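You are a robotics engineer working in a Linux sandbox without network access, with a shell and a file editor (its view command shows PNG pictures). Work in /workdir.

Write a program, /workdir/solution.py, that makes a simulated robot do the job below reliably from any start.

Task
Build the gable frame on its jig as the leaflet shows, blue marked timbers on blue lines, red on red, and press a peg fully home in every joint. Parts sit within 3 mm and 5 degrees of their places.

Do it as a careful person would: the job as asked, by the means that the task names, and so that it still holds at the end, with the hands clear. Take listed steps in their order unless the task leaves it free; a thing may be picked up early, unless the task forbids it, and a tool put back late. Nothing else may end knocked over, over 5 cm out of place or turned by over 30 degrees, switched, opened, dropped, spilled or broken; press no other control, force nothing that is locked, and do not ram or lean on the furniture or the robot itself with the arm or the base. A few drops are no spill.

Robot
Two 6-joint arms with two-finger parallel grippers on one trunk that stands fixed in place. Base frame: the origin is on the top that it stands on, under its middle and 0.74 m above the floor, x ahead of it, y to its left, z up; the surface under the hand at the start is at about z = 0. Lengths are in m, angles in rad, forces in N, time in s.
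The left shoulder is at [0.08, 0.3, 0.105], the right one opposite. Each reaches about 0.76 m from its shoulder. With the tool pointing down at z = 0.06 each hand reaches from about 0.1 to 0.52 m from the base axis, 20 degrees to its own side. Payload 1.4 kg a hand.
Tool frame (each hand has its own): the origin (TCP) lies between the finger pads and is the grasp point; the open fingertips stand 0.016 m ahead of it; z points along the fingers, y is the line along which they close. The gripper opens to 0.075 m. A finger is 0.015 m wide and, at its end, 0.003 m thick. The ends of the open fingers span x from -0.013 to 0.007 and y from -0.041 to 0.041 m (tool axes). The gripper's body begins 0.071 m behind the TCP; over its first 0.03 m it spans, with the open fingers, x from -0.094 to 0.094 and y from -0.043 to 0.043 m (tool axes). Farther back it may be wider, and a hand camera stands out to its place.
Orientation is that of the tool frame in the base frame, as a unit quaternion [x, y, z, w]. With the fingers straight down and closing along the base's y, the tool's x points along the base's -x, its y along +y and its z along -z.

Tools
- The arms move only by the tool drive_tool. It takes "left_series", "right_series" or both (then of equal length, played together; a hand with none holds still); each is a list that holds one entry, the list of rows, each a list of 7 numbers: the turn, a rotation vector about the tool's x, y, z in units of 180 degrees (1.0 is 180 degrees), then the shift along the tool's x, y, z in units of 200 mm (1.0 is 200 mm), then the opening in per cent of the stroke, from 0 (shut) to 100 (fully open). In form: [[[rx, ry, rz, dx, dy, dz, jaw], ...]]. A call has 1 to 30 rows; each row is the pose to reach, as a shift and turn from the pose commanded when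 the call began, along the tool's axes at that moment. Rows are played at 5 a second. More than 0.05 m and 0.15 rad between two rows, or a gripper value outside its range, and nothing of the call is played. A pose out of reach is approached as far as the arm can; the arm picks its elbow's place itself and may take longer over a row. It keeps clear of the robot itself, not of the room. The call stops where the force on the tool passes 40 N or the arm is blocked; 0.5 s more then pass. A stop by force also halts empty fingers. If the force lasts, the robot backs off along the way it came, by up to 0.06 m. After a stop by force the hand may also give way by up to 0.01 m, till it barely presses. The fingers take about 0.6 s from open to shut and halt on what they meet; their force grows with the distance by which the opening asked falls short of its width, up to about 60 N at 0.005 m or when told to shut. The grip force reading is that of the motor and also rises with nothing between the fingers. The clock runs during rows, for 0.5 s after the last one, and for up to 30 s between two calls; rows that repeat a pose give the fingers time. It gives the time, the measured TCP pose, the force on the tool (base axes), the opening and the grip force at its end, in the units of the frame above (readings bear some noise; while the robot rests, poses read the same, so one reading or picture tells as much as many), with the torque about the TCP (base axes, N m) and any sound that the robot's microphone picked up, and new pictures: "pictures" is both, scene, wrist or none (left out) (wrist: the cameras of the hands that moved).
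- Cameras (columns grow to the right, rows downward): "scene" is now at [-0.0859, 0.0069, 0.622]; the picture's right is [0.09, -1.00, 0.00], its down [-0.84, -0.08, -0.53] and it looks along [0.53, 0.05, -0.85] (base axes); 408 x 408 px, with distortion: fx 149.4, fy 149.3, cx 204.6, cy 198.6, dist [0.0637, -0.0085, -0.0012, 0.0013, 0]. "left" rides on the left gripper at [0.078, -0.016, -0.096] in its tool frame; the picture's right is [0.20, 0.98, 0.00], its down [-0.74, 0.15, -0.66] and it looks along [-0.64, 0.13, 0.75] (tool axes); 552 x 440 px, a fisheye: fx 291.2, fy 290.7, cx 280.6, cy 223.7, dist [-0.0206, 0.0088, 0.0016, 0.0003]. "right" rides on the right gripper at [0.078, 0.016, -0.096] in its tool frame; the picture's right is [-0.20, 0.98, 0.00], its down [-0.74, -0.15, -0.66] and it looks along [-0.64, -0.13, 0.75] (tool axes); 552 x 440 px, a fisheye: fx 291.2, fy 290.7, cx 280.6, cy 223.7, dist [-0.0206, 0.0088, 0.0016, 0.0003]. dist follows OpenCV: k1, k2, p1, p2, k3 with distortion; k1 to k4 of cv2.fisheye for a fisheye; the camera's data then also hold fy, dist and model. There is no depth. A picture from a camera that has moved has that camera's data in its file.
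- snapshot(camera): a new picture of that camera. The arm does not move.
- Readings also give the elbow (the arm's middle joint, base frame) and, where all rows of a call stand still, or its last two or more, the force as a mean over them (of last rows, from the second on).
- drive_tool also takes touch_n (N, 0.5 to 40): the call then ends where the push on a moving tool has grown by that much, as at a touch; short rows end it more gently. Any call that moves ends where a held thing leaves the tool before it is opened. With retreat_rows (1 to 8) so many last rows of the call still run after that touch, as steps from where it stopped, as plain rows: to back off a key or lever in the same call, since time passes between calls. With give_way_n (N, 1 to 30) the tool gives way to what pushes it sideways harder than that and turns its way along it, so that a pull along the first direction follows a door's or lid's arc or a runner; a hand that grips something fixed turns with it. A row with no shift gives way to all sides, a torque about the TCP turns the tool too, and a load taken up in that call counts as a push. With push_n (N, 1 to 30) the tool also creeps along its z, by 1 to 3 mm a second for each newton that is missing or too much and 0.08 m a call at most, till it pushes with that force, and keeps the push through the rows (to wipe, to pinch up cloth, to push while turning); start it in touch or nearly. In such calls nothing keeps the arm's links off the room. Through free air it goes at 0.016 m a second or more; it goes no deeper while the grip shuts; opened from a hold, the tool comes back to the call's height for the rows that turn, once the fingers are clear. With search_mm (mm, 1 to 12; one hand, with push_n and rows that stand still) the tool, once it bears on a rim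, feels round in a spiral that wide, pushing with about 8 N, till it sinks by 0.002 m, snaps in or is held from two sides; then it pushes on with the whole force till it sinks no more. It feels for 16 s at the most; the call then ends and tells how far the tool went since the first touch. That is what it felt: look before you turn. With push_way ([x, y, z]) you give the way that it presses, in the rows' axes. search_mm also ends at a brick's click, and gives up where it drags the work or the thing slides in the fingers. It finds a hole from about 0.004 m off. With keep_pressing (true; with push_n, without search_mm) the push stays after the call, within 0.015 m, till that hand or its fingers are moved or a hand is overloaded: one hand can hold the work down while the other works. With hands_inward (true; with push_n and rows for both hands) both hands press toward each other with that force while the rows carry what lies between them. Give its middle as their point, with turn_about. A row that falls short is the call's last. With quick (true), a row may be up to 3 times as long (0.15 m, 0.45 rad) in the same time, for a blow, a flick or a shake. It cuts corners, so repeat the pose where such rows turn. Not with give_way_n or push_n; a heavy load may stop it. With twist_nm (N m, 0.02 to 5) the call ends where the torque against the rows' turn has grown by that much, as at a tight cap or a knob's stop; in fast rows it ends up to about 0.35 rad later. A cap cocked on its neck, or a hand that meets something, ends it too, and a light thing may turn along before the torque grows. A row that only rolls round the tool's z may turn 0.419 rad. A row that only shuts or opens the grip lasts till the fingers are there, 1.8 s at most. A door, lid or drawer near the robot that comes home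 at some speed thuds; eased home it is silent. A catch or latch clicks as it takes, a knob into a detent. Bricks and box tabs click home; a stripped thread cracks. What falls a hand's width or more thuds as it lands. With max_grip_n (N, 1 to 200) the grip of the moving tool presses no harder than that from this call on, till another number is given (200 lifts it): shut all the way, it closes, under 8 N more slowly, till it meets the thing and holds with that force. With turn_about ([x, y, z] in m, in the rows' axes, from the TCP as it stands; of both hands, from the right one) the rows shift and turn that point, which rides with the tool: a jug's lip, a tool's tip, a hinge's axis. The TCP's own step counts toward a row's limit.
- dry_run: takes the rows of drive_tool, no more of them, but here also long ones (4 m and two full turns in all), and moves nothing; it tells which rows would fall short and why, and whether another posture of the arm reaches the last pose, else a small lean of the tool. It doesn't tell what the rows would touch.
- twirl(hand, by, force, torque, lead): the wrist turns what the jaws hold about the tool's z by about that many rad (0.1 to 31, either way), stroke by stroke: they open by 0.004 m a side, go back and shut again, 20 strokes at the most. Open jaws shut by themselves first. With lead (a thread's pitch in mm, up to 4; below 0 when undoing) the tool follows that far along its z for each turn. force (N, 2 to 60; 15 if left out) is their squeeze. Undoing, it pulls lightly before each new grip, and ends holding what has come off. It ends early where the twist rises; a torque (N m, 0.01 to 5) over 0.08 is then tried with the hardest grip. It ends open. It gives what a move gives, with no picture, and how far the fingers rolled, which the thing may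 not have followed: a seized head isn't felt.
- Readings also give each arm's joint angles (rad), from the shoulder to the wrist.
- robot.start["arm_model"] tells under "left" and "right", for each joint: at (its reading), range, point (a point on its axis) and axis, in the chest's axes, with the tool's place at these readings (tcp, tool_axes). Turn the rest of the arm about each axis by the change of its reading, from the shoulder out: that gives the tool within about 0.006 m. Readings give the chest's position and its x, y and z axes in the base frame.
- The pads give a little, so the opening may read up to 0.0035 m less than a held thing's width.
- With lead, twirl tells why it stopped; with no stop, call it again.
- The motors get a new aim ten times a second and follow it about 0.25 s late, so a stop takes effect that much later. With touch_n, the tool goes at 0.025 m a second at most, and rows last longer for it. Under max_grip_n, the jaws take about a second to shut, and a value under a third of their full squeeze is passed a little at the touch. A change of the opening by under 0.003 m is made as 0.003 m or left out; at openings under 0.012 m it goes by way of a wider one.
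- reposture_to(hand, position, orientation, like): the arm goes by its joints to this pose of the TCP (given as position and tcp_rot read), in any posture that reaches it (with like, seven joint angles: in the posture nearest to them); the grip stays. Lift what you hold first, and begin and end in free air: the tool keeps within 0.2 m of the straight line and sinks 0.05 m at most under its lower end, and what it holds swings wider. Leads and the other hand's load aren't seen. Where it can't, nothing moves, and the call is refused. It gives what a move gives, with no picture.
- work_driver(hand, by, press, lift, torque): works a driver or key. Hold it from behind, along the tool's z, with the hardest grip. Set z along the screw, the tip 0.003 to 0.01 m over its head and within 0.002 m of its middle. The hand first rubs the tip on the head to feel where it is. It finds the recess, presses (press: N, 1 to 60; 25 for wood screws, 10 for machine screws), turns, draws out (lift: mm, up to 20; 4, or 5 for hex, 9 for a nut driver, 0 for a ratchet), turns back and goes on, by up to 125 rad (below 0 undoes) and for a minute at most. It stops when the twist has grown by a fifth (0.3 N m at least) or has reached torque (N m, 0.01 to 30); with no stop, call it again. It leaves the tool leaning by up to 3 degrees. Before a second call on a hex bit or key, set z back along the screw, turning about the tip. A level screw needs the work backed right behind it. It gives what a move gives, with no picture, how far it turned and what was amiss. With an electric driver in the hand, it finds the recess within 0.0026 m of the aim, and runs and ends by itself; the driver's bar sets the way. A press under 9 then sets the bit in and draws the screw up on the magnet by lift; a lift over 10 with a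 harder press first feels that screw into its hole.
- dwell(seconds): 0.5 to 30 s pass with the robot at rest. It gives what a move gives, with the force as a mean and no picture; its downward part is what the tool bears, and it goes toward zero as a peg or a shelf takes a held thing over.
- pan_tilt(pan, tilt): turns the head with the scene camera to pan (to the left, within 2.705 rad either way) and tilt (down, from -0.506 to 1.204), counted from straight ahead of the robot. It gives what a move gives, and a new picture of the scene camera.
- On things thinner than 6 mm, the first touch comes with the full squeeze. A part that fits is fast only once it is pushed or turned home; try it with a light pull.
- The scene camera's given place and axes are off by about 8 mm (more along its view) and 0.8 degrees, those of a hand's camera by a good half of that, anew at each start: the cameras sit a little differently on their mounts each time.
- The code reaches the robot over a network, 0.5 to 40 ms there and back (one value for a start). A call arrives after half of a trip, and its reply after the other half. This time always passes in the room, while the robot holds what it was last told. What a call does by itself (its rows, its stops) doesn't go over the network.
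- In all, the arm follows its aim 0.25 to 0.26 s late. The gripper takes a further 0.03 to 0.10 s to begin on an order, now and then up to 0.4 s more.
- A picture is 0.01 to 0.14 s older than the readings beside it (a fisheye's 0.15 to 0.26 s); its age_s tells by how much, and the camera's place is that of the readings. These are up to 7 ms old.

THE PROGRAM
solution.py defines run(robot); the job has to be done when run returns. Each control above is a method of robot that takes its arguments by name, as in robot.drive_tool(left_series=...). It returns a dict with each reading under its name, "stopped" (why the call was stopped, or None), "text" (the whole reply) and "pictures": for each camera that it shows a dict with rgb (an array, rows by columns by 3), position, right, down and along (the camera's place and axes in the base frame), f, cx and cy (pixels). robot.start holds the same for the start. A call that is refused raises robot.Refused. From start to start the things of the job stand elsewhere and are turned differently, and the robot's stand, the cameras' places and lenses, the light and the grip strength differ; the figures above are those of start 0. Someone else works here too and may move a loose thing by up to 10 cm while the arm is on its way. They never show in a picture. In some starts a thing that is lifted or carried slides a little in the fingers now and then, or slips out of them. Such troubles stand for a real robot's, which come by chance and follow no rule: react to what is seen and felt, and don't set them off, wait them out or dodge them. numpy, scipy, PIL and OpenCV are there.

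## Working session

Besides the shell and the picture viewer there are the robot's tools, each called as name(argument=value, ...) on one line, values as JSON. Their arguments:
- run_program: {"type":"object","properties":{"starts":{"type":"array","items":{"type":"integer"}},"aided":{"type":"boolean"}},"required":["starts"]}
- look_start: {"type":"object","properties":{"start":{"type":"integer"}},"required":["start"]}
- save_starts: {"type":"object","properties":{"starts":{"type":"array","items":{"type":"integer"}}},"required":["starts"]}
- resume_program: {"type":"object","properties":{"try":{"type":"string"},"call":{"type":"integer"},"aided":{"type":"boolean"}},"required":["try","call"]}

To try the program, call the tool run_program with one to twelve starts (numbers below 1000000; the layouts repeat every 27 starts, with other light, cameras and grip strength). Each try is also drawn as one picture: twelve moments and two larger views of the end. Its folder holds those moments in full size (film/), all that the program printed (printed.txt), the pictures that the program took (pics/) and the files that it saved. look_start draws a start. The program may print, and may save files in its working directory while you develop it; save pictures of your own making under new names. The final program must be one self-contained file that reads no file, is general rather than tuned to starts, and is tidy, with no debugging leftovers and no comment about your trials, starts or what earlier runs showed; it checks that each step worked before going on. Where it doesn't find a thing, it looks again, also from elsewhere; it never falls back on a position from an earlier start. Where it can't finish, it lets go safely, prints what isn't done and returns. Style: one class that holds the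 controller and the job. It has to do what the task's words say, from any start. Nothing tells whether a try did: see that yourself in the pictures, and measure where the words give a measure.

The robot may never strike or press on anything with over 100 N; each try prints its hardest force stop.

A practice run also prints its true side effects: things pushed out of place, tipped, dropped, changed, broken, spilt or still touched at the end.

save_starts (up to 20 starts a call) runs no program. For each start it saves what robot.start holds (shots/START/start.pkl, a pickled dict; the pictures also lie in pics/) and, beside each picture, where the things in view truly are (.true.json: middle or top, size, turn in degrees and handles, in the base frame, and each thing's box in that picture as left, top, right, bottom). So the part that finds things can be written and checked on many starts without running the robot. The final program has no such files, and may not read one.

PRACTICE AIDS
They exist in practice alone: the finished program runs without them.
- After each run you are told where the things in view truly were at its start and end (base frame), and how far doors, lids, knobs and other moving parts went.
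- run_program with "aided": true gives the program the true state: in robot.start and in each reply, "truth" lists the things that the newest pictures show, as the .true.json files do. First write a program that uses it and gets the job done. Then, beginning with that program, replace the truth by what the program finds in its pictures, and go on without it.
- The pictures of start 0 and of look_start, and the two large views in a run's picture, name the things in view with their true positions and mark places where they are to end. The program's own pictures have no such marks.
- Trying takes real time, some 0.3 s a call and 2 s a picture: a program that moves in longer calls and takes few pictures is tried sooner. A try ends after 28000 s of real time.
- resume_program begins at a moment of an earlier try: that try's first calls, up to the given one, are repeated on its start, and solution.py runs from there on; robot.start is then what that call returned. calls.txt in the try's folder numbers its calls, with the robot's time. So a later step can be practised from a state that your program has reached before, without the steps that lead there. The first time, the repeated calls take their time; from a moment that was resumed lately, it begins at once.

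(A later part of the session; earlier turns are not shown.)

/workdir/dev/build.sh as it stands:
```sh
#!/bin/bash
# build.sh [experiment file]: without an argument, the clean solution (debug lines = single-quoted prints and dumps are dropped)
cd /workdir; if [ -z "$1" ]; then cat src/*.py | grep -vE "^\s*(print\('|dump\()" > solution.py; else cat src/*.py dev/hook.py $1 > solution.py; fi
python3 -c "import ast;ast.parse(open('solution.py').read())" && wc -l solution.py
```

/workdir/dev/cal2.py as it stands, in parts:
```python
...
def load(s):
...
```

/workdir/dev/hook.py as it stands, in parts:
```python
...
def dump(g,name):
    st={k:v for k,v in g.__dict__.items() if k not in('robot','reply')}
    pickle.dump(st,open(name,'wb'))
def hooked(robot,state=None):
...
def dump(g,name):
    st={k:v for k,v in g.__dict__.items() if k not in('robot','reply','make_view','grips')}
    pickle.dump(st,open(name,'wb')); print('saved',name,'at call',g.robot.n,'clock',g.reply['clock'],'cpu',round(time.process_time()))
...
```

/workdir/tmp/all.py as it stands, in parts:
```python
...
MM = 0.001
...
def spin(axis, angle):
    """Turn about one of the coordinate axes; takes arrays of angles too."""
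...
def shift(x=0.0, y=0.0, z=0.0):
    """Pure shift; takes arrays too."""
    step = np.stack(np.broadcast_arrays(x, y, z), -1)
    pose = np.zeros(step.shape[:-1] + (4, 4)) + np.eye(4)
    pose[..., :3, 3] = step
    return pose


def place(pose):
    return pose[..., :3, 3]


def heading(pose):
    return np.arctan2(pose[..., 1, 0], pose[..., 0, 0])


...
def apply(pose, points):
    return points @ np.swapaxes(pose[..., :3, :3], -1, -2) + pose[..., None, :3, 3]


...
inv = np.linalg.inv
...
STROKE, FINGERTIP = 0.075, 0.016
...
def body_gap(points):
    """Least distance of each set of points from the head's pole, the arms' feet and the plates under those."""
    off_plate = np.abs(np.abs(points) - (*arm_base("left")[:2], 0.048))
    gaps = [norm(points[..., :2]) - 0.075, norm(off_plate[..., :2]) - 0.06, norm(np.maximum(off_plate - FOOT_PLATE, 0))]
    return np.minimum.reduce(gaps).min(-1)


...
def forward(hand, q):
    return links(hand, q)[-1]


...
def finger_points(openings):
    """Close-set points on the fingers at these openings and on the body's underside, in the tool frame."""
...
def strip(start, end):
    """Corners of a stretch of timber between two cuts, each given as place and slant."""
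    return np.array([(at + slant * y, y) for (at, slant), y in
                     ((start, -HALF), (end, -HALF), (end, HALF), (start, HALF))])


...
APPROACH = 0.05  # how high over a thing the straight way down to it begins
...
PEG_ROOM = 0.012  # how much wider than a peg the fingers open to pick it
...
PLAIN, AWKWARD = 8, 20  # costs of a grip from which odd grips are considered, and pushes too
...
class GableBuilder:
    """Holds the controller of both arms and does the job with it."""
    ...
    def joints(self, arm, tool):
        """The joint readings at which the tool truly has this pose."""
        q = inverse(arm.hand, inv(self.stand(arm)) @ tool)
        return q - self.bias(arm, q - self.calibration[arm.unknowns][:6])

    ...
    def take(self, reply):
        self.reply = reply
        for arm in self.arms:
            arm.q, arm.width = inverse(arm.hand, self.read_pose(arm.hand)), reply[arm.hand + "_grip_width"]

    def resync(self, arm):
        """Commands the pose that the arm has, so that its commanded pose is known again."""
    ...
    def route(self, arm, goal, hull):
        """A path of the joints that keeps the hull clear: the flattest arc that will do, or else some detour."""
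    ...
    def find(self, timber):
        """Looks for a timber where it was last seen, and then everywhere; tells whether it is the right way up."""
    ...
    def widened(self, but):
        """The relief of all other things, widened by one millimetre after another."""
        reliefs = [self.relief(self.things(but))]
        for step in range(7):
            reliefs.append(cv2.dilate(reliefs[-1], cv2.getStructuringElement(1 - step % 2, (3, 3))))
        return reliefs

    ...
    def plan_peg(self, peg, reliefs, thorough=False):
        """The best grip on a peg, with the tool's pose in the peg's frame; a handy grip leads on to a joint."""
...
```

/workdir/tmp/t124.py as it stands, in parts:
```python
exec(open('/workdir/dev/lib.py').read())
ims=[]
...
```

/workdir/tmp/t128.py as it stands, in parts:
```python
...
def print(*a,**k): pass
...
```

```bash
cd /workdir; python3 - <<'E'
exec(open('/workdir/dev/lib.py').read())
D=pickle.load(open('runs/041_start0/dry.pkl','rb'))
seen=0
for h,rows,op,text in D[:7]: print(len(rows),repr(text[:700]));print()
import re,collections
print(collections.Counter(re.sub(r'[-\d.]+','#',l)[:170] for _,_,_,t in D for l in t.split('\n')).most_common(14))
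st=pickle.load(open('/workdir/shots/3/start.pkl','rb'))
g=GableBuilder(SimpleNamespace(start=st))
for q,op in (([-0.543,0.187,2.155,1.409,0.049,0.09],.06),([-0.545,0.247,2.21,1.289,0.044,0.077],.025),([-0.223,-0.128,2.299,1.377,0.032,0.705],.06),([-0.656,-0.045,2.26,1.44,-0.207,1.103],.06),([0.361,-0.048,2.245,1.398,-0.176,0.929],.06)):
    hull=np.vstack([finger_points([op]),place(g.right.mount)+(0.02,0,0.01)]);P=apply(forward('right',np.array(q)),hull);G=body_gap(P[:,None]);print(G.min(),hull[G.argmin()],P[G.argmin()])
E
cat src/h_timbers.py | sed -n 1,120p
```

```text
28 "right hand would fall short: row 9, 10, 11, 12, 13, 14, 15, 16, 17, 18, 19, 20, 21, 22, 23, 24, 25, 26, 27, 28 (row 9: the arm would meet the robot's body; short by 0.003 m and 0.017 rad; no clear posture reaches the last pose from here)"

28 "right hand would fall short: row 20, 21, 22, 23, 24, 25, 26, 27, 28 (row 20: the arm would meet the robot's body; short by 0.004 m and 0.0 rad; no clear posture reaches the last pose from here)"

28 "right hand would fall short: row 21, 22, 23, 24, 25, 26, 27, 28 (row 21: the arm would meet the robot's body; short by 0.004 m and 0.0 rad; no clear posture reaches the last pose from here)"

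28 "right hand would fall short: row 25, 26, 27, 28 (row 25: the arm would meet the robot's body; short by 0.005 m and 0.0 rad; no clear posture reaches the last pose from here; it does with the tool turned by [0.227, 0.471, 0.035] rad about the base axes)"

28 'every row is in reach'

28 "right hand would fall short: row 18, 19, 20, 21, 22, 23, 24, 25, 26, 27, 28 (row 18: the arm would meet the robot's body; short by 0.006 m and 0.0 rad; no clear posture reaches the last pose from here)"

28 "right hand would fall short: row 25, 26, 27, 28 (row 25: the arm would meet the robot's body; short by 0.007 m and 0.0 rad; no clear posture reaches the last pose from here)"

[('every row is in reach', 41), ("right hand would fall short: row #, #, #, #, #, #, #, #, #, #, #, #, #, #, #, #, #, #, #, # (row #: the arm would meet the robot's body; short by # m and # rad; no clear ", 40), ("right hand would fall short: row #, #, #, #, #, #, #, #, # (row #: the arm would meet the robot's body; short by # m and # rad; no clear posture reaches the last pose fro", 37), ("right hand would fall short: row #, #, #, #, #, #, #, # (row #: the arm would meet the robot's body; short by # m and # rad; no clear posture reaches the last pose from h", 33), ("right hand would fall short: row #, #, #, #, #, #, # (row #: the arm would meet the robot's body; short by # m and # rad; no clear posture reaches the last pose from here", 24), ("right hand would fall short: row #, #, #, #, #, #, #, #, #, #, #, # (row #: the arm would meet the robot's body; short by # m and # rad; no clear posture reaches the last", 24), ("right hand would fall short: row #, #, #, #, #, #, #, #, #, # (row #: the arm would meet the robot's body; short by # m and # rad; no clear posture reaches the last pose ", 22), ("right hand would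 fall short: row #, #, #, #, #, #, #, #, #, #, # (row #: the arm would meet the robot's body; short by # m and # rad; no clear posture reaches the last po", 18), ("right hand would fall short: row #, #, #, #, #, # (row #: the arm would meet the robot's body; short by # m and # rad; no clear posture reaches the last pose from here)", 18), ("right hand would fall short: row #, #, #, #, # (row #: the arm would meet the robot's body; short by # m and # rad; no clear posture reaches the last pose from here)", 13), ("right hand would fall short: row #, #, #, #, #, #, #, #, #, #, #, #, # (row #: the arm would meet the robot's body; short by # m and # rad; no clear posture reaches the l", 13), ("right hand would fall short: row #, #, #, # (row #: the arm would meet the robot's body; short by # m and # rad; no clear posture reaches the last pose from here; it does", 12), ("right hand would fall short: row #, #, #, #, #, #, #, #, #, #, #, #, #, # (row #: the arm would meet the robot's body; short by # m and # rad; no clear posture reaches th", 12), ("right hand would fall short: row #, #, #, # (row #: the arm would meet the robot's body; short by # m and # rad; no clear posture reaches the last pose from here)", 11)]
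0.030219800307572153 [ 0.098  0.015 -0.086] [ 0.149 -0.316  0.192]
0.028673967849165524 [ 0.098  0.015 -0.086] [ 0.147 -0.318  0.163]
0.007832697018823387 [ 0.006 -0.033  0.016] [ 0.128 -0.302  0.066]
0.008298098922562183 [ 0.006 -0.033  0.016] [ 0.109 -0.348  0.07 ]
0.01866076562471873 [ 0.006 -0.033  0.016] [ 0.137 -0.284  0.067]

    # ---- timbers

    @staticmethod
    def timber_grips(timber, deepest=15):
        """Tool poses in a timber's frame, by direction and tilt and then by place along it, and their costs."""
        reach = min(timber.length / 2 - 0.015, 0.066)
        turn, tilt, along = grid((0, np.pi), np.linspace(-0.6, 0.6, 9), np.linspace(-reach, reach, 19))
        deepest = 9 if "brace" in timber.name else deepest  # a brace leaves little room for the inner finger
        depth = np.minimum(15 - 7 * np.abs(np.sin(tilt)), deepest) * MM
        tools = shift(along, 0, -depth) @ spin(Z, turn) @ DOWN @ spin(Y, -tilt) @ shift(MM, 0, -FINGERTIP)
        ahead = apply(inv(tools), timber.holes)[..., 0]
        notched = np.maximum(0.028 - np.abs(timber.holes[:, 0] - along[:, None]).min(1), 0)
        costs = (along / 0.045)**2 + (tilt / 0.5)**2 + 2 * (tilt > 0.5) + (notched / 0.01)**2
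        costs += 0.5 * (np.abs(ahead - 0.045).min(1) > 0.03)  # no hole would be close to the camera
        return tools.reshape(18, -1, 4, 4), costs.reshape(18, -1)

    def hole(self, name, mate):
        """The middle of the hole at which a timber meets another."""
        timber = self.timbers[name]
        return apply(timber.pose, timber.holes)[timber.mates.index(mate)]

    def seat_pose(self, timber):
        """Where a timber belongs: in line with the tie beam, and with its holes over those of the seated timbers."""
        tie = self.timbers["tie beam"]
        pose = tie.pose @ inv(tie.seat) @ timber.seat if tie.seated else self.jig @ timber.seat
        mates = [name for name in timber.mates if self.timbers[name].seated]
        if mates:
            own = timber.holes[[timber.mates.index(name) for name in mates]]
            goals = np.array([self.hole(name, timber.name) for name in mates])
            if len(mates) > 1:
                span = (goals[1] - goals[0]) * np.sign(own[1, 0] - own[0, 0])
                pose = spin(Z, np.arctan2(span[1], span[0]))
            pose = shift(*(goals - apply(pose, own)).mean(0)) @ pose
        return level(pose, BOARD_TOP + HEIGHT)

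    def plan_timber(self, timber):
        """The best way to get at a timber, with a stop to lay it down at if the grip does not suit its seat."""
        def pick_costs(arm, pose):
            return np.array([self.costs(arm, pose @ poses, openings, reliefs) + costs + 60 * lean**2
                             for lean, poses in zip(leans, leaned)])

        def grip_cost(pose):
            return min((self.costs(arm, pose @ tools, openings, reliefs) + costs).min() for arm in self.arms)

        reliefs, (tools, costs) = self.widened(timber), self.timber_grips(timber)
        openings, leans = (2 * HALF, TIMBER_OPENING), np.array([0, -0.12, 0.12, -0.25, 0.25, -0.38, 0.38])
        rolls = shift(z=np.abs(leans) * 0.012 - HEIGHT / 2) @ spin(X, leans) @ shift(z=HEIGHT / 2)
        leaned = rolls[:, None, None] @ tools
        picks, seats, plans = {}, {}, []
        for arm in self.arms:
            picks[arm.hand] = pick_costs(arm, timber.pose)
            seats[arm.hand] = self.costs(arm, self.seat_pose(timber) @ tools, [2 * HALF], reliefs)
            total = picks[arm.hand] + seats[arm.hand]
            plans.append(Plan(total.min(), timber, arm, leaned.reshape(-1, 4, 4)[total.argmin()]))
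        if min(plan.cost for plan in plans) > PLAIN:
            stops, rows = self.free_spots(timber, reliefs), np.arange(len(tools))
            onward = np.full(len(stops), np.inf)
            for arm in self.arms:
                best = (seats[arm.hand] + costs).argmin(1)
                total = self.costs(arm, stops[:, None] @ tools[rows, best], openings, reliefs)
                onward = np.minimum(onward, (total + (seats[arm.hand] + costs)[rows, best]).min(1))
            order = np.argsort(onward)[:150]
            for arm in self.arms:
                lean, best = np.divmod(picks[arm.hand].swapaxes(0, 1).reshape(len(rows), -1).argmin(1), tools.shape[1])
                total = self.costs(arm, stops[order, None] @ tools[rows, best], openings, reliefs)
                total += onward[order, None] + picks[arm.hand][lean, rows, best] + 3
                stop, row = np.unravel_index(total.argmin(), total.shape)
                plans.append(Plan(total.min(), timber, arm, leaned[lean[row], row, best[row]], stop=stops[order[stop]]))
        plan = min(plans, key=lambda plan: plan.cost)
        if grip_cost(timber.pose) > PLAIN:
            plan = self.or_push(plan, reliefs, grip_cost)
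        return self.feasible(plan)

    def pick_timber(self, arm, timber, tool):
        """Takes up a timber with the tool at this pose in the timber's frame."""
        planned, up = timber.pose, unit(np.cross(tool[:3, 1], np.cross([0, 0, 1], tool[:3, 1])))
        view = self.reach_for(arm, planned @ tool, planned[:3, :3] @ up)
        self.review(view)
        arm.opening = TIMBER_OPENING
        for lift in (0.022, 0):
            if timber.pose is not None:
                fit = fit_thing(view, timber, timber.pose, flat_spread(0.02, 2 * MM))
                timber.pose = fit.pose
                if fit.share < 0.55:
                    self.lose(timber, place(planned))
            if timber.pose is None or norm(apply(timber.pose - planned, timber.holes)).max() > 6 * MM:
                raise Trouble(f"the {timber.name} has moved")
            if lift:
                view = self.steer(arm, view, timber.pose @ shift(*up * lift) @ tool, pace=0.008, look=True)
        self.descend(arm, view, timber.pose @ tool, 0.008)
        grip = inv(tool) @ motion([np.arctan(tool[2, 1] / tool[1, 1]), 0, 0, 0, 0, 0], [0, 0, -HEIGHT / 2])
        self.grasp(arm, timber, shift(y=-(grip @ [0, 0, -HEIGHT / 2, 1])[1]) @ grip, 2 * HALF)
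        self.lift(arm)

    def turn_over(self, timber):
        """Lays a timber whose top face is not up down flat or, if it lies flat, tips it onto its next face."""
        reliefs, (tools, costs), plans = self.widened(timber), self.timber_grips(timber, 9), []
        pose = timber.pose @ spin(Z, np.pi * (timber.pose[:3, 0] @ timber.rolled_about < 0))
        ground = height(reliefs[0], apply(pose, around(timber.outline * (0.9, 0.5), 0, 24)))
        flat = np.ptp(ground) < MM
        if flat:
            pose = level(pose, ground.max() + HEIGHT + MM)
        stops, rows = self.free_spots(timber, reliefs, spin(X, TIPPING * flat)), np.arange(len(tools))
        for arm in self.arms:
            picks = self.costs(arm, pose @ tools, (2 * HALF, TIMBER_OPENING + 6 * MM), reliefs) + costs + costs[:, ::-1]
            grips = tools[rows, picks.argmin(1)]
            tipped = shift(z=3 * MM) @ stops[:, None] @ grips
            total = self.costs(arm, tipped, [SEAT_OPENING], reliefs, TIPPING_FLOOR) + picks.min(1)
            for stop, row in np.argwhere(total == total.min(initial=1000))[:1]:
                plans.append((total[stop, row], arm, grips[row], stops[stop]))
        if not plans:
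            self.lose(timber, place(pose))
            raise Trouble(f"no grip suits the {timber.name}")
        arm, tool, stop = min(plans, key=lambda plan: plan[0])[1:]
        print('turn over', self.robot.n, arm.hand, flat, place(tool), place(stop))
        view = self.reach_for(arm, pose @ tool)
        arm.opening = TIMBER_OPENING + 6 * MM
        self.descend(arm, view, pose @ tool, 0.008)
        self.grasp(arm, timber, inv(tool), 2 * HALF - MM)
```

```bash
cd /workdir; cp -r src tmp/src_v2; ls runs/047_start57/*.pkl runs/047_start56/*.pkl runs/042_start1/*.pkl runs/044_start29/*.pkl runs/043_start28/*.pkl runs/047_start55/*.pkl| tr '\n' ' '; echo; for r in 047_start55 043_start28 043_start30 044_start29; do echo $r; grep -E "^peg|TROUBLE" runs/$r/log.txt | awk '/TROUBLE/ || $3>8' | cut -c1-150; done
echo; grep -H "^peg" runs/04[2-7]*/log.txt | python3 -c "
import sys,re,numpy as np
for l in sys.stdin:
    m=re.search(r'\[(.*?)\]',l); p=np.array(m.group(1).split(),float)
    d=min(np.hypot(p[0]-60,abs(p[1])-300),np.hypot(p[0],p[1])+0)
    if d<150: print(l[5:110].strip())
" | awk '{k=$1; if(!(k in s)){s[k]=1; print}}'
```

```text
runs/042_start1/p0.pkl runs/042_start1/p1.pkl runs/042_start1/p10.pkl runs/042_start1/p2.pkl runs/042_start1/p3.pkl runs/042_start1/p4.pkl runs/042_start1/p5.pkl runs/042_start1/p6.pkl runs/042_start1/p7.pkl runs/042_start1/p8.pkl runs/042_start1/p9.pkl runs/042_start1/survey.pkl runs/042_start1/t0.pkl runs/042_start1/t1.pkl runs/042_start1/t2.pkl runs/042_start1/t3.pkl runs/042_start1/t4.pkl runs/042_start1/t5.pkl runs/042_start1/t6.pkl runs/042_start1/t7.pkl runs/042_start1/trouble1069.pkl runs/042_start1/trouble1206.pkl runs/042_start1/trouble1337.pkl runs/042_start1/trouble1422.pkl runs/042_start1/trouble369.pkl runs/042_start1/trouble390.pkl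 runs/042_start1/trouble610.pkl runs/042_start1/trouble622.pkl runs/042_start1/trouble638.pkl runs/042_start1/trouble697.pkl runs/042_start1/trouble705.pkl runs/042_start1/trouble776.pkl runs/042_start1/trouble788.pkl runs/042_start1/trouble928.pkl runs/042_start1/trouble943.pkl runs/043_start28/p0.pkl runs/043_start28/p1.pkl runs/043_start28/p10.pkl runs/043_start28/p2.pkl runs/043_start28/p3.pkl runs/043_start28/p4.pkl runs/043_start28/p5.pkl runs/043_start28/p6.pkl runs/043_start28/p7.pkl runs/043_start28/p8.pkl runs/043_start28/p9.pkl runs/043_start28/survey.pkl runs/043_start28/t0.pkl runs/043_start28/t1.pkl runs/043_start28/t2.pkl runs/043_start28/t3.pkl runs/043_start28/t4.pkl runs/043_start28/t5.pkl runs/043_start28/t6.pkl runs/043_start28/t7.pkl runs/043_start28/trouble145.pkl runs/043_start28/trouble222.pkl runs/043_start28/trouble233.pkl runs/043_start28/trouble378.pkl runs/043_start28/trouble507.pkl runs/044_start29/p0.pkl runs/044_start29/p1.pkl runs/044_start29/p10.pkl runs/044_start29/p2.pkl runs/044_start29/p3.pkl runs/044_start29/p4.pkl runs/044_start29/p5.pkl runs/044_start29/p6.pkl runs/044_start29/p7.pkl runs/044_start29/p8.pkl runs/044_start29/p9.pkl runs/044_start29/survey.pkl runs/044_start29/t0.pkl runs/044_start29/t1.pkl runs/044_start29/t2.pkl runs/044_start29/t3.pkl runs/044_start29/t4.pkl runs/044_start29/t5.pkl runs/044_start29/t6.pkl runs/044_start29/t7.pkl runs/044_start29/trouble108.pkl runs/044_start29/trouble535.pkl runs/044_start29/trouble569.pkl runs/044_start29/trouble575.pkl runs/044_start29/trouble581.pkl runs/044_start29/trouble600.pkl runs/047_start55/p0.pkl runs/047_start55/p1.pkl runs/047_start55/p10.pkl runs/047_start55/p2.pkl runs/047_start55/p3.pkl runs/047_start55/p4.pkl runs/047_start55/p5.pkl runs/047_start55/p6.pkl runs/047_start55/p7.pkl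 runs/047_start55/p8.pkl runs/047_start55/p9.pkl runs/047_start55/survey.pkl runs/047_start55/t0.pkl runs/047_start55/t1.pkl runs/047_start55/t2.pkl runs/047_start55/t3.pkl runs/047_start55/t4.pkl runs/047_start55/t5.pkl runs/047_start55/t6.pkl runs/047_start55/t7.pkl runs/047_start55/trouble293.pkl runs/047_start55/trouble341.pkl runs/047_start55/trouble485.pkl runs/047_start55/trouble592.pkl runs/047_start55/trouble601.pkl runs/047_start55/trouble706.pkl runs/047_start56/p0.pkl runs/047_start56/p1.pkl runs/047_start56/p10.pkl runs/047_start56/p2.pkl runs/047_start56/p3.pkl runs/047_start56/p4.pkl runs/047_start56/p5.pkl runs/047_start56/p6.pkl runs/047_start56/p7.pkl runs/047_start56/p8.pkl runs/047_start56/p9.pkl runs/047_start56/survey.pkl runs/047_start56/t0.pkl runs/047_start56/t1.pkl runs/047_start56/t2.pkl runs/047_start56/t3.pkl runs/047_start56/t4.pkl runs/047_start56/t5.pkl runs/047_start56/t6.pkl runs/047_start56/t7.pkl runs/047_start56/trouble176.pkl runs/047_start56/trouble533.pkl runs/047_start56/trouble544.pkl runs/047_start56/trouble550.pkl runs/047_start56/trouble554.pkl runs/047_start56/trouble562.pkl runs/047_start56/trouble573.pkl runs/047_start56/trouble584.pkl runs/047_start56/trouble593.pkl runs/047_start57/p0.pkl runs/047_start57/p1.pkl runs/047_start57/p10.pkl runs/047_start57/p2.pkl runs/047_start57/p3.pkl runs/047_start57/p4.pkl runs/047_start57/p5.pkl runs/047_start57/p6.pkl runs/047_start57/p7.pkl runs/047_start57/p8.pkl runs/047_start57/p9.pkl runs/047_start57/survey.pkl runs/047_start57/t0.pkl runs/047_start57/t1.pkl runs/047_start57/t2.pkl runs/047_start57/t3.pkl runs/047_start57/t4.pkl runs/047_start57/t5.pkl runs/047_start57/t6.pkl runs/047_start57/t7.pkl runs/047_start57/trouble538.pkl runs/047_start57/trouble563.pkl runs/047_start57/trouble613.pkl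 
047_start55
TROUBLE a peg has moved 293
peg 326 11.2 right 0.013 False [  99.694 -198.37     6.5  ] [ 0.74  -0.505  0.444] None
TROUBLE a peg has moved 341
peg 402 9.2 right 0.035 False [ 637.728 -197.356    6.5  ] [-0.002  1.     0.001] None
peg 441 12.7 right 0.008 True [ 111.663 -357.069    6.5  ] [-0.954 -0.    -0.3  ] None
TROUBLE a peg has moved 485
TROUBLE a peg has moved 592
peg 599 11.1 right 0.035 False [ 369.967 -272.468    6.5  ] [ 0.093 -0.996  0.003] None
TROUBLE a peg lies closer to something than it seemed 601
peg 604 33.3 right 0 False [ 369.826 -272.994    6.5  ] [-0.413  0.908  0.067] [-0.057  0.     0.   ]
peg 614 13.1 right 0.035 False [ 348.667 -274.43     6.5  ] [-0.024 -1.    -0.005] None
peg 703 8.4 right 0.013 False [ 649.598 -316.603    6.5  ] [0.808 0.067 0.585] None
TROUBLE the right arm does not reach there 706
peg 713 9.5 right 0.035 False [ 650.169 -317.95     6.5  ] [-0. -1.  0.] None
043_start28
TROUBLE the blue brace has moved 145
TROUBLE the blue rafter is not to be seen in the fingers 222
TROUBLE the blue rafter has moved 233
TROUBLE a peg has moved 378
peg 385 8.3 right 0.013 False [ 594.912 -190.594    6.5  ] [ 0.859 -0.233  0.456] None
peg 463 9.2 right 0.035 False [ 634.917 -197.173    6.5  ] [ 0.001  1.    -0.   ] None
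peg 504 9.2 right 0.013 False [ 647.286 -317.371    6.5  ] [0.839 0.168 0.518] None
TROUBLE a peg has moved 507
peg 514 9.3 right 0.035 False [ 647.778 -316.785    6.5  ] [ 0. -1. -0.] None
peg 602 11.0 right 0.035 False [ 100.889 -199.227    6.5  ] [-0.001 -1.    -0.   ] None
peg 699 18.1 right 0.008 True [ 109.24  -351.598    6.5  ] [-0.957 -0.    -0.289] None
peg 778 11.3 right 0.035 False [ 369.266 -271.235    6.5  ] [ 0.123 -0.992  0.017] None
043_start30
peg 490 8.9 right 0.013 False [526.17 -57.95   6.5 ] [-0.891  0.005  0.454] None
peg 531 15.3 right 0.013 False [ 142.318 -347.622    6.5  ] [0.795 0.489 0.359] None
TROUBLE the fingers missed the peg 540
044_start29
TROUBLE the left arm stopped short (stopped in row 8 (left hand): the held thing left the tool; the commanded pose is now the measured one) 108
peg 519 11.2 left 0.013 False [ 82.03  -67.187   6.5  ] [0.884 0.328 0.333] None
TROUBLE a peg has moved 535
peg 568 55.5 left 0.013 False [  -7.623 -199.889    6.5  ] [0.962 0.138 0.236] None
TROUBLE the left arm stopped short (out of reach) 569
peg 572 56.2 right 0.013 False [  -7.623 -199.889    6.5  ] [ 0.928 -0.229  0.294] None
TROUBLE the right arm stopped short (out of reach) 575
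peg 578 49.7 right 0.013 False [  -7.623 -199.889    6.5  ] [ 0.722  0.641 -0.259] None
TROUBLE the right arm stopped short (out of reach) 581
peg 590 54.9 right 0.013 False [  -7.816 -199.527    6.5  ] [ 0.857  0.316 -0.408] None
TROUBLE the right arm stopped short (stopped in row 21 (right hand): the held thing left the tool; the commanded pose is now the measured one) 600

042_start1/log.txt:peg 376 7.9 right 0.013 False [ 135.39  -264.798    6.5  ] [ 0.92  -0.231  0.318] None
042_start13/log.txt:peg 658 18.3 right 0 False [ 159.49  -326.938    6.5  ] [-0.676  0.624 -0.392] [ 0.
042_start15/log.txt:peg 521 6.8 right 0.008 True [ 153.645 -262.643    6.5  ] [-0.955 -0.    -0.296] None
042_start16/log.txt:peg 391 3.4 right 0.008 True [ 163.746 -353.745    6.5  ] [-1.  0.  0.] None
042_start18/log.txt:peg 413 6.1 right 0.013 False [122.191  57.754   6.5  ] [0.955 0.    0.296] None
042_start19/log.txt:peg 393 1.5 right 0.008 True [ 153.608 -348.962    6.5  ] [-0.989  0.    -0.149] None
042_start2/log.txt:peg 533 4.8 right 0.008 True [ 155.154 -386.606    6.5  ] [-0.989 -0.    -0.149] None
043_start28/log.txt:peg 561 7.6 right 0.013 False [ 135.166 -264.32     6.5  ] [ 0.92  -0.214  0.329] Non
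043_start30/log.txt:peg 531 15.3 right 0.013 False [ 142.318 -347.622    6.5  ] [0.795 0.489 0.359] None
043_start33/log.txt:peg 434 12.4 right 0.013 False [ 151.178 -281.772    6.5  ] [0.785 0.061 0.616] None
043_start38/log.txt:peg 427 6.2 right 0.013 False [ 162.438 -354.446    6.5  ] [0.989 0.    0.149] None
043_start42/log.txt:peg 468 6.7 right 0.008 True [ 154.072 -262.675    6.5  ] [-0.955 -0.    -0.296] None
043_start46/log.txt:peg 402 1.7 right 0.008 True [ 153.974 -348.41     6.5  ] [-0.989  0.    -0.149] None
044_start29/log.txt:peg 490 4.6 right 0.008 True [ 156.155 -386.569    6.5  ] [-0.989 -0.    -0.149] None
044_start31/log.txt:peg 421 6.9 right 0.013 False [ 136.557 -173.06     6.5  ] [0.955 0.    0.296] None
044_start32/log.txt:peg 448 2.4 right 0.008 True [ 159.866 -209.337    6.5  ] [ 0.955  0.    -0.296] None
044_start35/log.txt:peg 313 2.3 right 0.008 True [111.087 -90.923   6.5  ] [-0.955  0.    -0.296] None
044_start36/log.txt:peg 617 6.9 left 0.013 False [ 175.209 -226.278    6.5  ] [-0.9    0.     0.435] None
044_start39/log.txt:peg 274 0.7 right 0.008 True [ 204.447 -329.075    6.5  ] [-1.  0.  0.] None
044_start40/log.txt:peg 543 18.2 right 0 False [ 159.286 -327.186    6.5  ] [-0.661  0.649 -0.376] [ 0.
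044_start43/log.txt:peg 455 4.1 right 0.008 True [ 163.77  -354.477    6.5  ] [-0.989  0.    -0.149] None
047_start45/log.txt:peg 416 6.1 right 0.013 False [123.032  56.656   6.5  ] [0.989 0.    0.149] None
047_start54/log.txt:peg 495 7.4 right 0.008 True [ 164.384 -264.267    6.5  ] [-0.955  0.    -0.296] None
047_start55/log.txt:peg 278 7.7 right 0.013 False [ 136.12  -264.594    6.5  ] [ 0.931 -0.207  0.3  ] Non
047_start56/log.txt:peg 459 4.7 right 0.008 True [ 156.077 -386.15     6.5  ] [-0.989 -0.    -0.149] None
047_start57/log.txt:peg 554 13.8 right 0.013 False [ 143.229 -346.543    6.5  ] [ 0.642 -0.6    0.477] No
047_start58/log.txt:peg 390 6.9 right 0.013 False [ 135.14  -174.415    6.5  ] [0.955 0.    0.296] None
047_start59/log.txt:peg 398 2.0 right 0.008 True [ 161.397 -209.462    6.5  ] [ 0.955  0.    -0.296] None
047_start60/log.txt:peg 406 6.4 right 0.013 False [ 190.937 -352.258    6.5  ] [0.955 0.    0.296] None
```

```bash
cd /workdir; cat > dev/x27.py <<'E'
import re
CASES={0:'047_start57',1:'047_start56',2:'047_start55',3:'044_start40',4:'043_start33'}
def run(robot):
    s=int(os.getcwd().split('start')[1].split('_')[0])
    g=hooked(robot,CASES[s]+'/t7.pkl'); g.take(robot.start)
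    for arm in g.arms: arm.opening=STROKE; g.resync(arm)
    out=[];t0=time.time()
    near=[p for p in g.pegs if body_gap(place(p.pose)[None]+(0,0,0.05))<0.055]
    for peg in near:
        g.failed_grips=[]
        realprint('PEG',place(peg.pose)*1e3,round(heading(peg.pose@spin(Y,-np.pi/2)),2))
        for k in range(12 if len(near)==1 else 5):
            plan=g.plan_peg(peg,g.widened(peg))
            if plan.cost>PLAIN: plan=g.plan_peg(peg,g.widened(peg),thorough=True)
            if np.isinf(plan.cost): realprint('inf'); break
            arm,tool=plan.arm,peg.pose@plan.tool
            op=plan.width+PEG_ROOM
            poses=[shift(z=APPROACH)@tool]*2+[shift(z=0.018)@tool,shift(z=-1.5*MM)@tool]+[shift(x*MM,y*MM,-4*MM)@tool for x,y in((4,0),(0,4),(-4,0),(0,-4))]
            ops=[0.06]+[op]*7
            qs=g.joints(arm,np.array(poses))
            try: lead=g.route(arm,qs[0],g.hull(arm,0.06))[6:-3:6]
            except Trouble as t: realprint(t); g.failed_grips+=[tool]*3; continue
            rows=np.r_[lead,np.nan_to_num(qs)]; steps=inv(forward(arm.hand,arm.aim))@forward(arm.hand,rows)
            series=np.c_[Rotation.from_matrix(steps[:,:3,:3]).as_rotvec()/np.pi,place(steps)/0.2,100*np.r_[[0.06]*len(lead),ops]/STROKE]
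            try: res=robot.dry_run(**{arm.hand+'_series':[series.tolist()]}); text=res['text']
            except robot.Refused as e: text='REFUSED '+str(e)
            m=re.search(r'row ([\d, ]+) \(',text); bad=[int(x)-len(lead) for x in m.group(1).split(',')] if m else []
            hull=np.vstack([finger_points([op]),place(arm.mount)+(0.02,0,0.01)]);G=body_gap(apply(forward(arm.hand,qs[3]),hull)[:,None])
            realprint(round(plan.cost,1),arm.hand[0],round(plan.width*1e3),tool[:3,2].round(2),'gap',round(G.min()*1e3),round(G[-1]*1e3),bad,text[text.find(';')+2:][:20] if m else text[:30])
            out.append((arm.hand,rows,op,text)); g.failed_grips+=[tool]*3
    realprint(list(res.keys())[:8],time.time()-t0); pickle.dump(out,open('dry.pkl','wb'))
E
dev/build.sh dev/x27.py
```

```text
2419 solution.py
```

run_program(starts=[0,1,2,3,4], aided=true)

```text
start 0: the program ran to its end; ended at 31 s after 14 calls; force stops 0; side effects: none; picture: runs/055_start0/film.png
truly, at the start (base frame, m): tie beam middle [0.402, 0.338, 0.01], turned 1.0 degrees; collar beam middle [0.293, 0.577, 0.01], turned -66.0 degrees; blue marked post middle [0.234, 0.447, 0.01], turned 0.0 degrees; blue marked brace middle [0.398, -0.404, 0.01], turned -6.0 degrees; blue marked rafter middle [0.437, -0.159, 0.01], turned 2.0 degrees; red marked post middle [0.397, -0.206, 0.01], turned -1.0 degrees; red marked brace middle [0.483, 0.461, 0.01], turned 1.0 degrees; red marked rafter middle [0.374, 0.398, 0.01], turned 1.0 degrees; oak peg middle [0.229, -0.351, 0.007], turned 133.0 degrees; oak peg middle [0.182, 0.027, 0.007], turned 62.0 degrees; oak peg middle [0.345, -0.253, 0.007], turned 35.0 degrees; oak peg middle [0.417, -0.257, 0.007], turned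 -13.0 degrees; oak peg middle [0.207, -0.117, 0.011], turned 170.0 degrees; oak peg middle [0.628, -0.206, 0.007], turned -38.0 degrees; oak peg middle [0.285, -0.402, 0.007], turned 139.0 degrees; oak peg middle [0.512, -0.256, 0.007], turned -92.0 degrees
truly, at the end (base frame, m): tie beam middle [0.402, 0.338, 0.01], turned 1.0 degrees; collar beam middle [0.293, 0.577, 0.01], turned -66.0 degrees; blue marked post middle [0.234, 0.447, 0.01], turned 0.0 degrees; blue marked brace middle [0.398, -0.404, 0.01], turned -6.0 degrees; blue marked rafter middle [0.437, -0.159, 0.01], turned 2.0 degrees; red marked post middle [0.397, -0.206, 0.01], turned -1.0 degrees; red marked brace middle [0.483, 0.461, 0.01], turned 1.0 degrees; red marked rafter middle [0.374, 0.398, 0.01], turned 1.0 degrees; oak peg middle [0.229, -0.351, 0.007], turned 133.0 degrees; oak peg middle [0.182, 0.027, 0.007], turned 62.0 degrees; oak peg middle [0.345, -0.253, 0.007], turned 35.0 degrees; oak peg middle [0.417, -0.257, 0.007], turned -13.0 degrees; oak peg middle [0.207, -0.117, 0.011], turned 170.0 degrees; oak peg middle [0.628, -0.206, 0.007], turned -38.0 degrees; oak peg middle [0.285, -0.402, 0.007], turned 139.0 degrees; oak peg middle [0.512, -0.256, 0.007], turned -92.0 degrees
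PEG [ 143.229 -346.543    6.5  ] 3.13
15.7 r 13 [-0.36  0.04 -0.93] gap 29 29 [] every row is in reach
23.6 r 13 [-0.46  0.2  -0.87] gap 21 21 [] every row is in reach
14.1 r 13 [-0.45  0.37 -0.82] gap 34 34 [] every row is in reach
18.8 r 13 [-0.35  0.05 -0.94] gap 31 31 [] every row is in reach
23.2 r 13 [-0.08  0.24 -0.97] gap 19 19 [] every row is in reach
27.0 r 13 [-0.45  0.39 -0.81] gap 20 20 [] every row is in reach
32.3 r 35 [-0.21  0.52 -0.83] gap 15 39 [] every row is in reach
31.3 r 13 [-0.28  0.07 -0.96] gap 20 138 [3, 4, 5, 6, 7, 8] short by 0.023 m and
35.0 r 13 [-0.39  0.   -0.92] gap 28 29 [] every row is in reach
38.8 r 35 [-0.02  0.24 -0.97] gap 9 49 [3, 4, 5, 6, 7, 8] short by 0.03 m and 
40.6 r 13 [-0.08  0.24 -0.97] gap 20 20 [] every row is in reach
36.8 r 13 [-0.36  0.07 -0.93] gap 32 32 [] every row is in reach
['stopped', 'text', 'every row is in reach', 'truth', 'pictures'] 77.52630400657654

start 1: the program ran to its end; ended at 35 s after 12 calls; force stops 0; side effects: none; picture: runs/055_start1/film.png
truly, at the start (base frame, m): tie beam middle [0.353, 0.339, 0.01], turned -2.0 degrees; collar beam middle [0.46, 0.571, 0.01], turned 15.0 degrees; blue marked post middle [0.238, 0.472, 0.01], turned 13.0 degrees; blue marked brace middle [0.257, -0.221, 0.01], turned -1.0 degrees; blue marked rafter middle [0.348, -0.173, 0.01], turned -1.0 degrees; red marked post middle [0.448, -0.218, 0.01], turned 4.0 degrees; red marked brace middle [0.452, 0.461, 0.01], turned 18.0 degrees; red marked rafter middle [0.375, 0.385, 0.01], turned 0.0 degrees; oak peg middle [0.665, -0.311, 0.007], turned -69.0 degrees; oak peg middle [0.12, -0.199, 0.007], turned -81.0 degrees; oak peg middle [0.61, -0.184, 0.007], turned 90.0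 degrees; oak peg middle [0.391, -0.267, 0.007], turned -9.0 degrees; oak peg middle [0.43, -0.371, 0.007], turned 64.0 degrees; oak peg middle [0.341, -0.262, 0.007], turned 3.0 degrees; oak peg middle [0.652, -0.189, 0.007], turned 106.0 degrees; oak peg middle [0.155, -0.26, 0.007], turned 176.0 degrees
truly, at the end (base frame, m): tie beam middle [0.353, 0.339, 0.01], turned -2.0 degrees; collar beam middle [0.46, 0.571, 0.01], turned 15.0 degrees; blue marked post middle [0.238, 0.472, 0.01], turned 13.0 degrees; blue marked brace middle [0.257, -0.221, 0.01], turned -1.0 degrees; blue marked rafter middle [0.348, -0.173, 0.01], turned -1.0 degrees; red marked post middle [0.448, -0.218, 0.01], turned 4.0 degrees; red marked brace middle [0.452, 0.461, 0.01], turned 18.0 degrees; red marked rafter middle [0.375, 0.385, 0.01], turned 0.0 degrees; oak peg middle [0.665, -0.311, 0.007], turned -69.0 degrees; oak peg middle [0.12, -0.199, 0.007], turned -81.0 degrees; oak peg middle [0.61, -0.184, 0.007], turned 90.0 degrees; oak peg middle [0.391, -0.267, 0.007], turned -9.0 degrees; oak peg middle [0.43, -0.371, 0.007], turned 64.0 degrees; oak peg middle [0.341, -0.262, 0.007], turned 3.0 degrees; oak peg middle [0.652, -0.189, 0.007], turned 106.0 degrees; oak peg middle [0.155, -0.26, 0.007], turned 176.0 degrees
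PEG [  -7.302 -200.191    6.5  ] -0.7
55.5 l 13 [ 0.2  -0.13 -0.97] gap 0 15 [0, 1, 2, 3, 4, 5, 6, 7, 8] short by 0.089 m and
56.3 r 13 [ 0.17 -0.23 -0.96] gap 0 2 [5, 8] short by 0.006 m and
50.0 r 13 [-0.42 -0.11 -0.9 ] gap 5 26 [3, 4, 5, 6, 7, 8] short by 0.026 m and
57.1 l 13 [ 0.29 -0.29 -0.91] gap 0 76 [] every row is in reach
56.6 l 13 [ 0.48 -0.32 -0.82] gap 0 57 [0, 1, 2, 3, 4, 5, 6, 7, 8] short by 0.093 m and
PEG [ 82.067 -68.514   6.5  ] 2.74
10.2 l 13 [-0.34  0.06 -0.94] gap 30 30 [] every row is in reach
13.1 r 13 [-0.67  0.34 -0.66] gap 31 134 [] every row is in reach
15.6 r 13 [-0.44  0.39 -0.81] gap 27 27 [] every row is in reach
17.7 r 13 [-0.35  0.5  -0.79] gap 29 29 [] every row is in reach
18.5 l 13 [-0.06  0.2  -0.98] gap 22 22 [] every row is in reach
['stopped', 'text', 'every row is in reach', 'truth', 'pictures'] 82.93295526504517

start 2: the program ran to its end; ended at 41 s after 17 calls; force stops 0; side effects: none; picture: runs/055_start2/film.png
truly, at the start (base frame, m): tie beam middle [0.358, 0.317, 0.01], turned 1.0 degrees; collar beam middle [0.255, 0.578, 0.01], turned 79.0 degrees; blue marked post middle [0.123, 0.514, 0.01], turned 12.0 degrees; blue marked brace middle [0.235, -0.211, 0.01], turned 0.0 degrees; blue marked rafter middle [0.275, -0.17, 0.01], turned 0.0 degrees; red marked post middle [0.406, -0.214, 0.01], turned -4.0 degrees; red marked brace middle [0.476, 0.465, 0.01], turned 18.0 degrees; red marked rafter middle [0.239, 0.4, 0.01], turned -14.0 degrees; oak peg middle [0.456, -0.154, 0.007], turned 91.0 degrees; oak peg middle [-0.004, -0.198, 0.007], turned -41.0 degrees; oak peg middle [0.502, -0.373, 0.007], turned -125.0 degrees; oak peg middle [0.085, -0.066, 0.007], turned 155.0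 degrees; oak peg middle [0.425, -0.373, 0.007], turned 2.0 degrees; oak peg middle [0.504, -0.267, 0.007], turned -10.0 degrees; oak peg middle [0.355, -0.392, 0.007], turned 163.0 degrees; oak peg middle [0.233, -0.402, 0.007], turned -68.0 degrees
truly, at the end (base frame, m): tie beam middle [0.358, 0.317, 0.01], turned 1.0 degrees; collar beam middle [0.255, 0.578, 0.01], turned 79.0 degrees; blue marked post middle [0.123, 0.514, 0.01], turned 12.0 degrees; blue marked brace middle [0.235, -0.211, 0.01], turned 0.0 degrees; blue marked rafter middle [0.275, -0.17, 0.01], turned 0.0 degrees; red marked post middle [0.406, -0.214, 0.01], turned -4.0 degrees; red marked brace middle [0.476, 0.465, 0.01], turned 18.0 degrees; red marked rafter middle [0.239, 0.4, 0.01], turned -14.0 degrees; oak peg middle [0.456, -0.154, 0.007], turned 91.0 degrees; oak peg middle [-0.004, -0.198, 0.007], turned -41.0 degrees; oak peg middle [0.502, -0.373, 0.007], turned -125.0 degrees; oak peg middle [0.085, -0.066, 0.007], turned 155.0 degrees; oak peg middle [0.425, -0.373, 0.007], turned 2.0 degrees; oak peg middle [0.504, -0.267, 0.007], turned -10.0 degrees; oak peg middle [0.355, -0.392, 0.007], turned 163.0 degrees; oak peg middle [0.233, -0.402, 0.007], turned -68.0 degrees
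PEG [ 111.663 -357.069    6.5  ] 0.21
12.7 r 8 [-0.35  0.19 -0.92] gap 24 24 [] every row is in reach
30.7 r 8 [-0.34  0.19 -0.92] gap 24 24 [] every row is in reach
32.2 r 13 [-0.32  0.22 -0.92] gap 14 16 [] every row is in reach
45.4 r 13 [-0.6  -0.07 -0.8 ] gap 7 7 [1, 2, 3, 4, 5, 6, 7, 8] short by 0.005 m and
48.8 r 13 [-0.47  0.36 -0.8 ] gap 8 8 [4, 5, 6, 7, 8] short by 0.014 m and
PEG [ 136.12  -264.594    6.5  ] 3.07
7.8 r 13 [-0.31  0.01 -0.95] gap 34 34 [] every row is in reach
11.8 r 13 [-0.08 -0.22 -0.97] gap 29 29 [] every row is in reach
11.2 r 13 [-0.47 -0.18 -0.86] gap 35 35 [] every row is in reach
13.3 r 13 [-0.34  0.25 -0.91] gap 28 40 [] every row is in reach
19.9 r 13 [-0.27 -0.09 -0.96] gap 24 63 [] every row is in reach
PEG [  99.694 -198.37     6.5  ] -1.4
11.3 r 13 [-0.2  -0.48 -0.86] gap 34 35 [] every row is in reach
11.8 r 35 [-0.61 -0.09 -0.79] gap 30 66 [] every row is in reach
15.4 r 35 [-0.36 -0.15 -0.92] gap 27 49 [] every row is in reach
19.0 r 35 [-0.31 -0.02 -0.95] gap 20 68 [] every row is in reach
19.6 r 13 [-0.22 -0.1  -0.97] gap 20 21 [8] short by 0.003 m and
['stopped', 'text', 'right hand would fall short', 'truth', 'pictures'] 99.47002053260803

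start 3: the program ran to its end; ended at 32 s after 14 calls; force stops 0; side effects: none; picture: runs/055_start3/film.png
truly, at the start (base frame, m): tie beam middle [0.345, 0.332, 0.01], turned -4.0 degrees; collar beam middle [0.248, 0.523, 0.01], turned 18.0 degrees; blue marked post middle [0.257, 0.433, 0.01], turned -2.0 degrees; blue marked brace middle [0.201, -0.225, 0.01], turned -4.0 degrees; blue marked rafter middle [0.337, -0.17, 0.01], turned -5.0 degrees; red marked post middle [0.415, -0.225, 0.01], turned 0.0 degrees; red marked brace middle [0.581, 0.41, 0.01], turned 0.0 degrees; red marked rafter middle [0.313, 0.386, 0.01], turned 2.0 degrees; oak peg middle [0.336, -0.397, 0.007], turned 64.0 degrees; oak peg middle [0.522, -0.224, 0.007], turned -114.0 degrees; oak peg middle [0.456, -0.409, 0.007], turned -143.0 degrees; oak peg middle [0.544, -0.174, 0.007], turned -171.0 degrees; oak peg middle [0.405, -0.256, 0.006], turned 30.0 degrees; oak peg middle [0.533, -0.053, 0.006], turned -20.0 degrees; oak peg middle [0.237, -0.426, 0.007], turned -132.0 degrees; oak peg middle [0.449, -0.287, 0.007], turned 134.0 degrees
truly, at the end (base frame, m): tie beam middle [0.345, 0.332, 0.01], turned -4.0 degrees; collar beam middle [0.248, 0.523, 0.01], turned 18.0 degrees; blue marked post middle [0.257, 0.433, 0.01], turned -2.0 degrees; blue marked brace middle [0.201, -0.225, 0.01], turned -4.0 degrees; blue marked rafter middle [0.337, -0.17, 0.01], turned -5.0 degrees; red marked post middle [0.415, -0.225, 0.01], turned 0.0 degrees; red marked brace middle [0.581, 0.41, 0.01], turned 0.0 degrees; red marked rafter middle [0.313, 0.386, 0.01], turned 2.0 degrees; oak peg middle [0.336, -0.397, 0.007], turned 64.0 degrees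; oak peg middle [0.522, -0.224, 0.007], turned -114.0 degrees; oak peg middle [0.456, -0.409, 0.007], turned -143.0 degrees; oak peg middle [0.544, -0.174, 0.007], turned -171.0 degrees; oak peg middle [0.405, -0.256, 0.006], turned 30.0 degrees; oak peg middle [0.533, -0.053, 0.006], turned -20.0 degrees; oak peg middle [0.237, -0.426, 0.007], turned -132.0 degrees; oak peg middle [0.449, -0.287, 0.007], turned 134.0 degrees
PEG [ 159.286 -327.186    6.5  ] 0.13
20.3 r 35 [-0.11  0.34 -0.93] gap 20 50 [] every row is in reach
20.1 r 13 [-0.36 -0.04 -0.93] gap 22 23 [] every row is in reach
21.6 r 8 [-0.38  0.2  -0.9 ] gap 17 17 [] every row is in reach
22.3 r 35 [-0.06  0.6  -0.8 ] gap 19 62 [] every row is in reach
30.9 r 13 [-0.13  0.23 -0.97] gap 14 15 [] every row is in reach
22.2 r 13 [-0.32 -0.05 -0.94] gap 26 26 [] every row is in reach
37.9 r 13 [-0.36 -0.1  -0.93] gap 22 22 [] every row is in reach
38.3 r 35 [-0.12  0.33 -0.94] gap 20 49 [] every row is in reach
38.9 r 13 [-0.42  0.09 -0.9 ] gap 28 28 [] every row is in reach
30.6 r 13 [-0.43  0.42 -0.8 ] gap 22 22 [] every row is in reach
39.8 r 8 [-0.38  0.2  -0.9 ] gap 17 17 [] every row is in reach
38.1 r 13 [-0.43  0.16 -0.89] gap 13 13 [] every row is in reach
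['stopped', 'text', 'every row is in reach', 'truth', 'pictures'] 67.59157037734985

start 4: the program ran to its end; ended at 30 s after 14 calls; force stops 0; side effects: none; picture: runs/055_start4/film.png
truly, at the start (base frame, m): tie beam middle [0.397, 0.324, 0.01], turned -5.0 degrees; collar beam middle [0.433, 0.538, 0.01], turned 100.0 degrees; blue marked post middle [0.292, 0.452, 0.01], turned 20.0 degrees; blue marked brace middle [0.279, -0.223, 0.01], turned -2.0 degrees; blue marked rafter middle [0.362, -0.158, 0.01], turned 0.0 degrees; red marked post middle [0.575, -0.265, 0.01], turned 103.0 degrees; red marked rafter middle [0.375, 0.385, 0.01], turned 0.0 degrees; oak peg middle [0.441, -0.404, 0.007], turned -3.0 degrees; oak peg middle [0.189, -0.276, 0.007], turned -126.0 degrees; oak peg middle [0.549, -0.134, 0.006], turned -66.0 degrees; oak peg middle [0.136, -0.242, 0.007], turned -57.0 degrees; oak peg middle [0.521, -0.284, 0.007], turned -82.0 degrees; oak peg middle [0.384, -0.213, 0.007], turned 160.0 degrees; oak peg middle [0.147, -0.172, 0.007], turned -101.0 degrees; oak peg middle [0.281, -0.458, 0.007], turned 74.0 degrees; peg block middle [0.375, -0.31, 0.013], turned -90.0 degrees
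truly, at the end (base frame, m): tie beam middle [0.397, 0.324, 0.01], turned -5.0 degrees; collar beam middle [0.433, 0.538, 0.01], turned 100.0 degrees; blue marked post middle [0.292, 0.452, 0.01], turned 20.0 degrees; blue marked brace middle [0.279, -0.223, 0.01], turned -2.0 degrees; blue marked rafter middle [0.362, -0.158, 0.01], turned 0.0 degrees; red marked post middle [0.575, -0.265, 0.01], turned 103.0 degrees; red marked rafter middle [0.375, 0.385, 0.01], turned 0.0 degrees; oak peg middle [0.441, -0.404, 0.007], turned -3.0 degrees; oak peg middle [0.189, -0.276, 0.007], turned -126.0 degrees; oak peg middle [0.549, -0.134, 0.006], turned -66.0 degrees; oak peg middle [0.136, -0.242, 0.007], turned -57.0 degrees; oak peg middle [0.521, -0.284, 0.007], turned -82.0 degrees; oak peg middle [0.384, -0.213, 0.007], turned 160.0 degrees; oak peg middle [0.147, -0.172, 0.007], turned -101.0 degrees; oak peg middle [0.281, -0.458, 0.007], turned 74.0 degrees; peg block middle [0.375, -0.31, 0.013], turned -90.0 degrees
PEG [ 151.178 -281.772    6.5  ] -2.62
13.4 r 13 [-0.52 -0.3  -0.8 ] gap 28 28 [] every row is in reach
16.5 r 13 [-0.31 -0.09 -0.95] gap 28 28 [] every row is in reach
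15.0 r 13 [-0.36 -0.45 -0.82] gap 28 28 [] every row is in reach
21.1 r 13 [-0.39 -0.14 -0.91] gap 27 27 [] every row is in reach
30.6 r 13 [-0.51 -0.34 -0.79] gap 26 26 [] every row is in reach
22.6 r 13 [-0.08 -0.25 -0.97] gap 24 25 [] every row is in reach
20.8 r 13 [-0.46 -0.35 -0.82] gap 27 27 [] every row is in reach
28.6 l 13 [-0.57 -0.5  -0.65] gap 18 169 [1, 2, 3, 4, 5, 6, 7, 8] short by 0.072 m and
34.2 r 13 [-0.28 -0.1  -0.95] gap 27 28 [] every row is in reach
33.2 r 13 [-0.37 -0.46 -0.81] gap 27 27 [] every row is in reach
32.1 r 13 [-0.15  0.23 -0.96] gap 14 16 [7] short by 0.005 m and
21.1 r 13 [-0.12 -0.53 -0.84] gap 25 26 [] every row is in reach
['stopped', 'text', 'every row is in reach', 'truth', 'pictures'] 73.57212543487549
```

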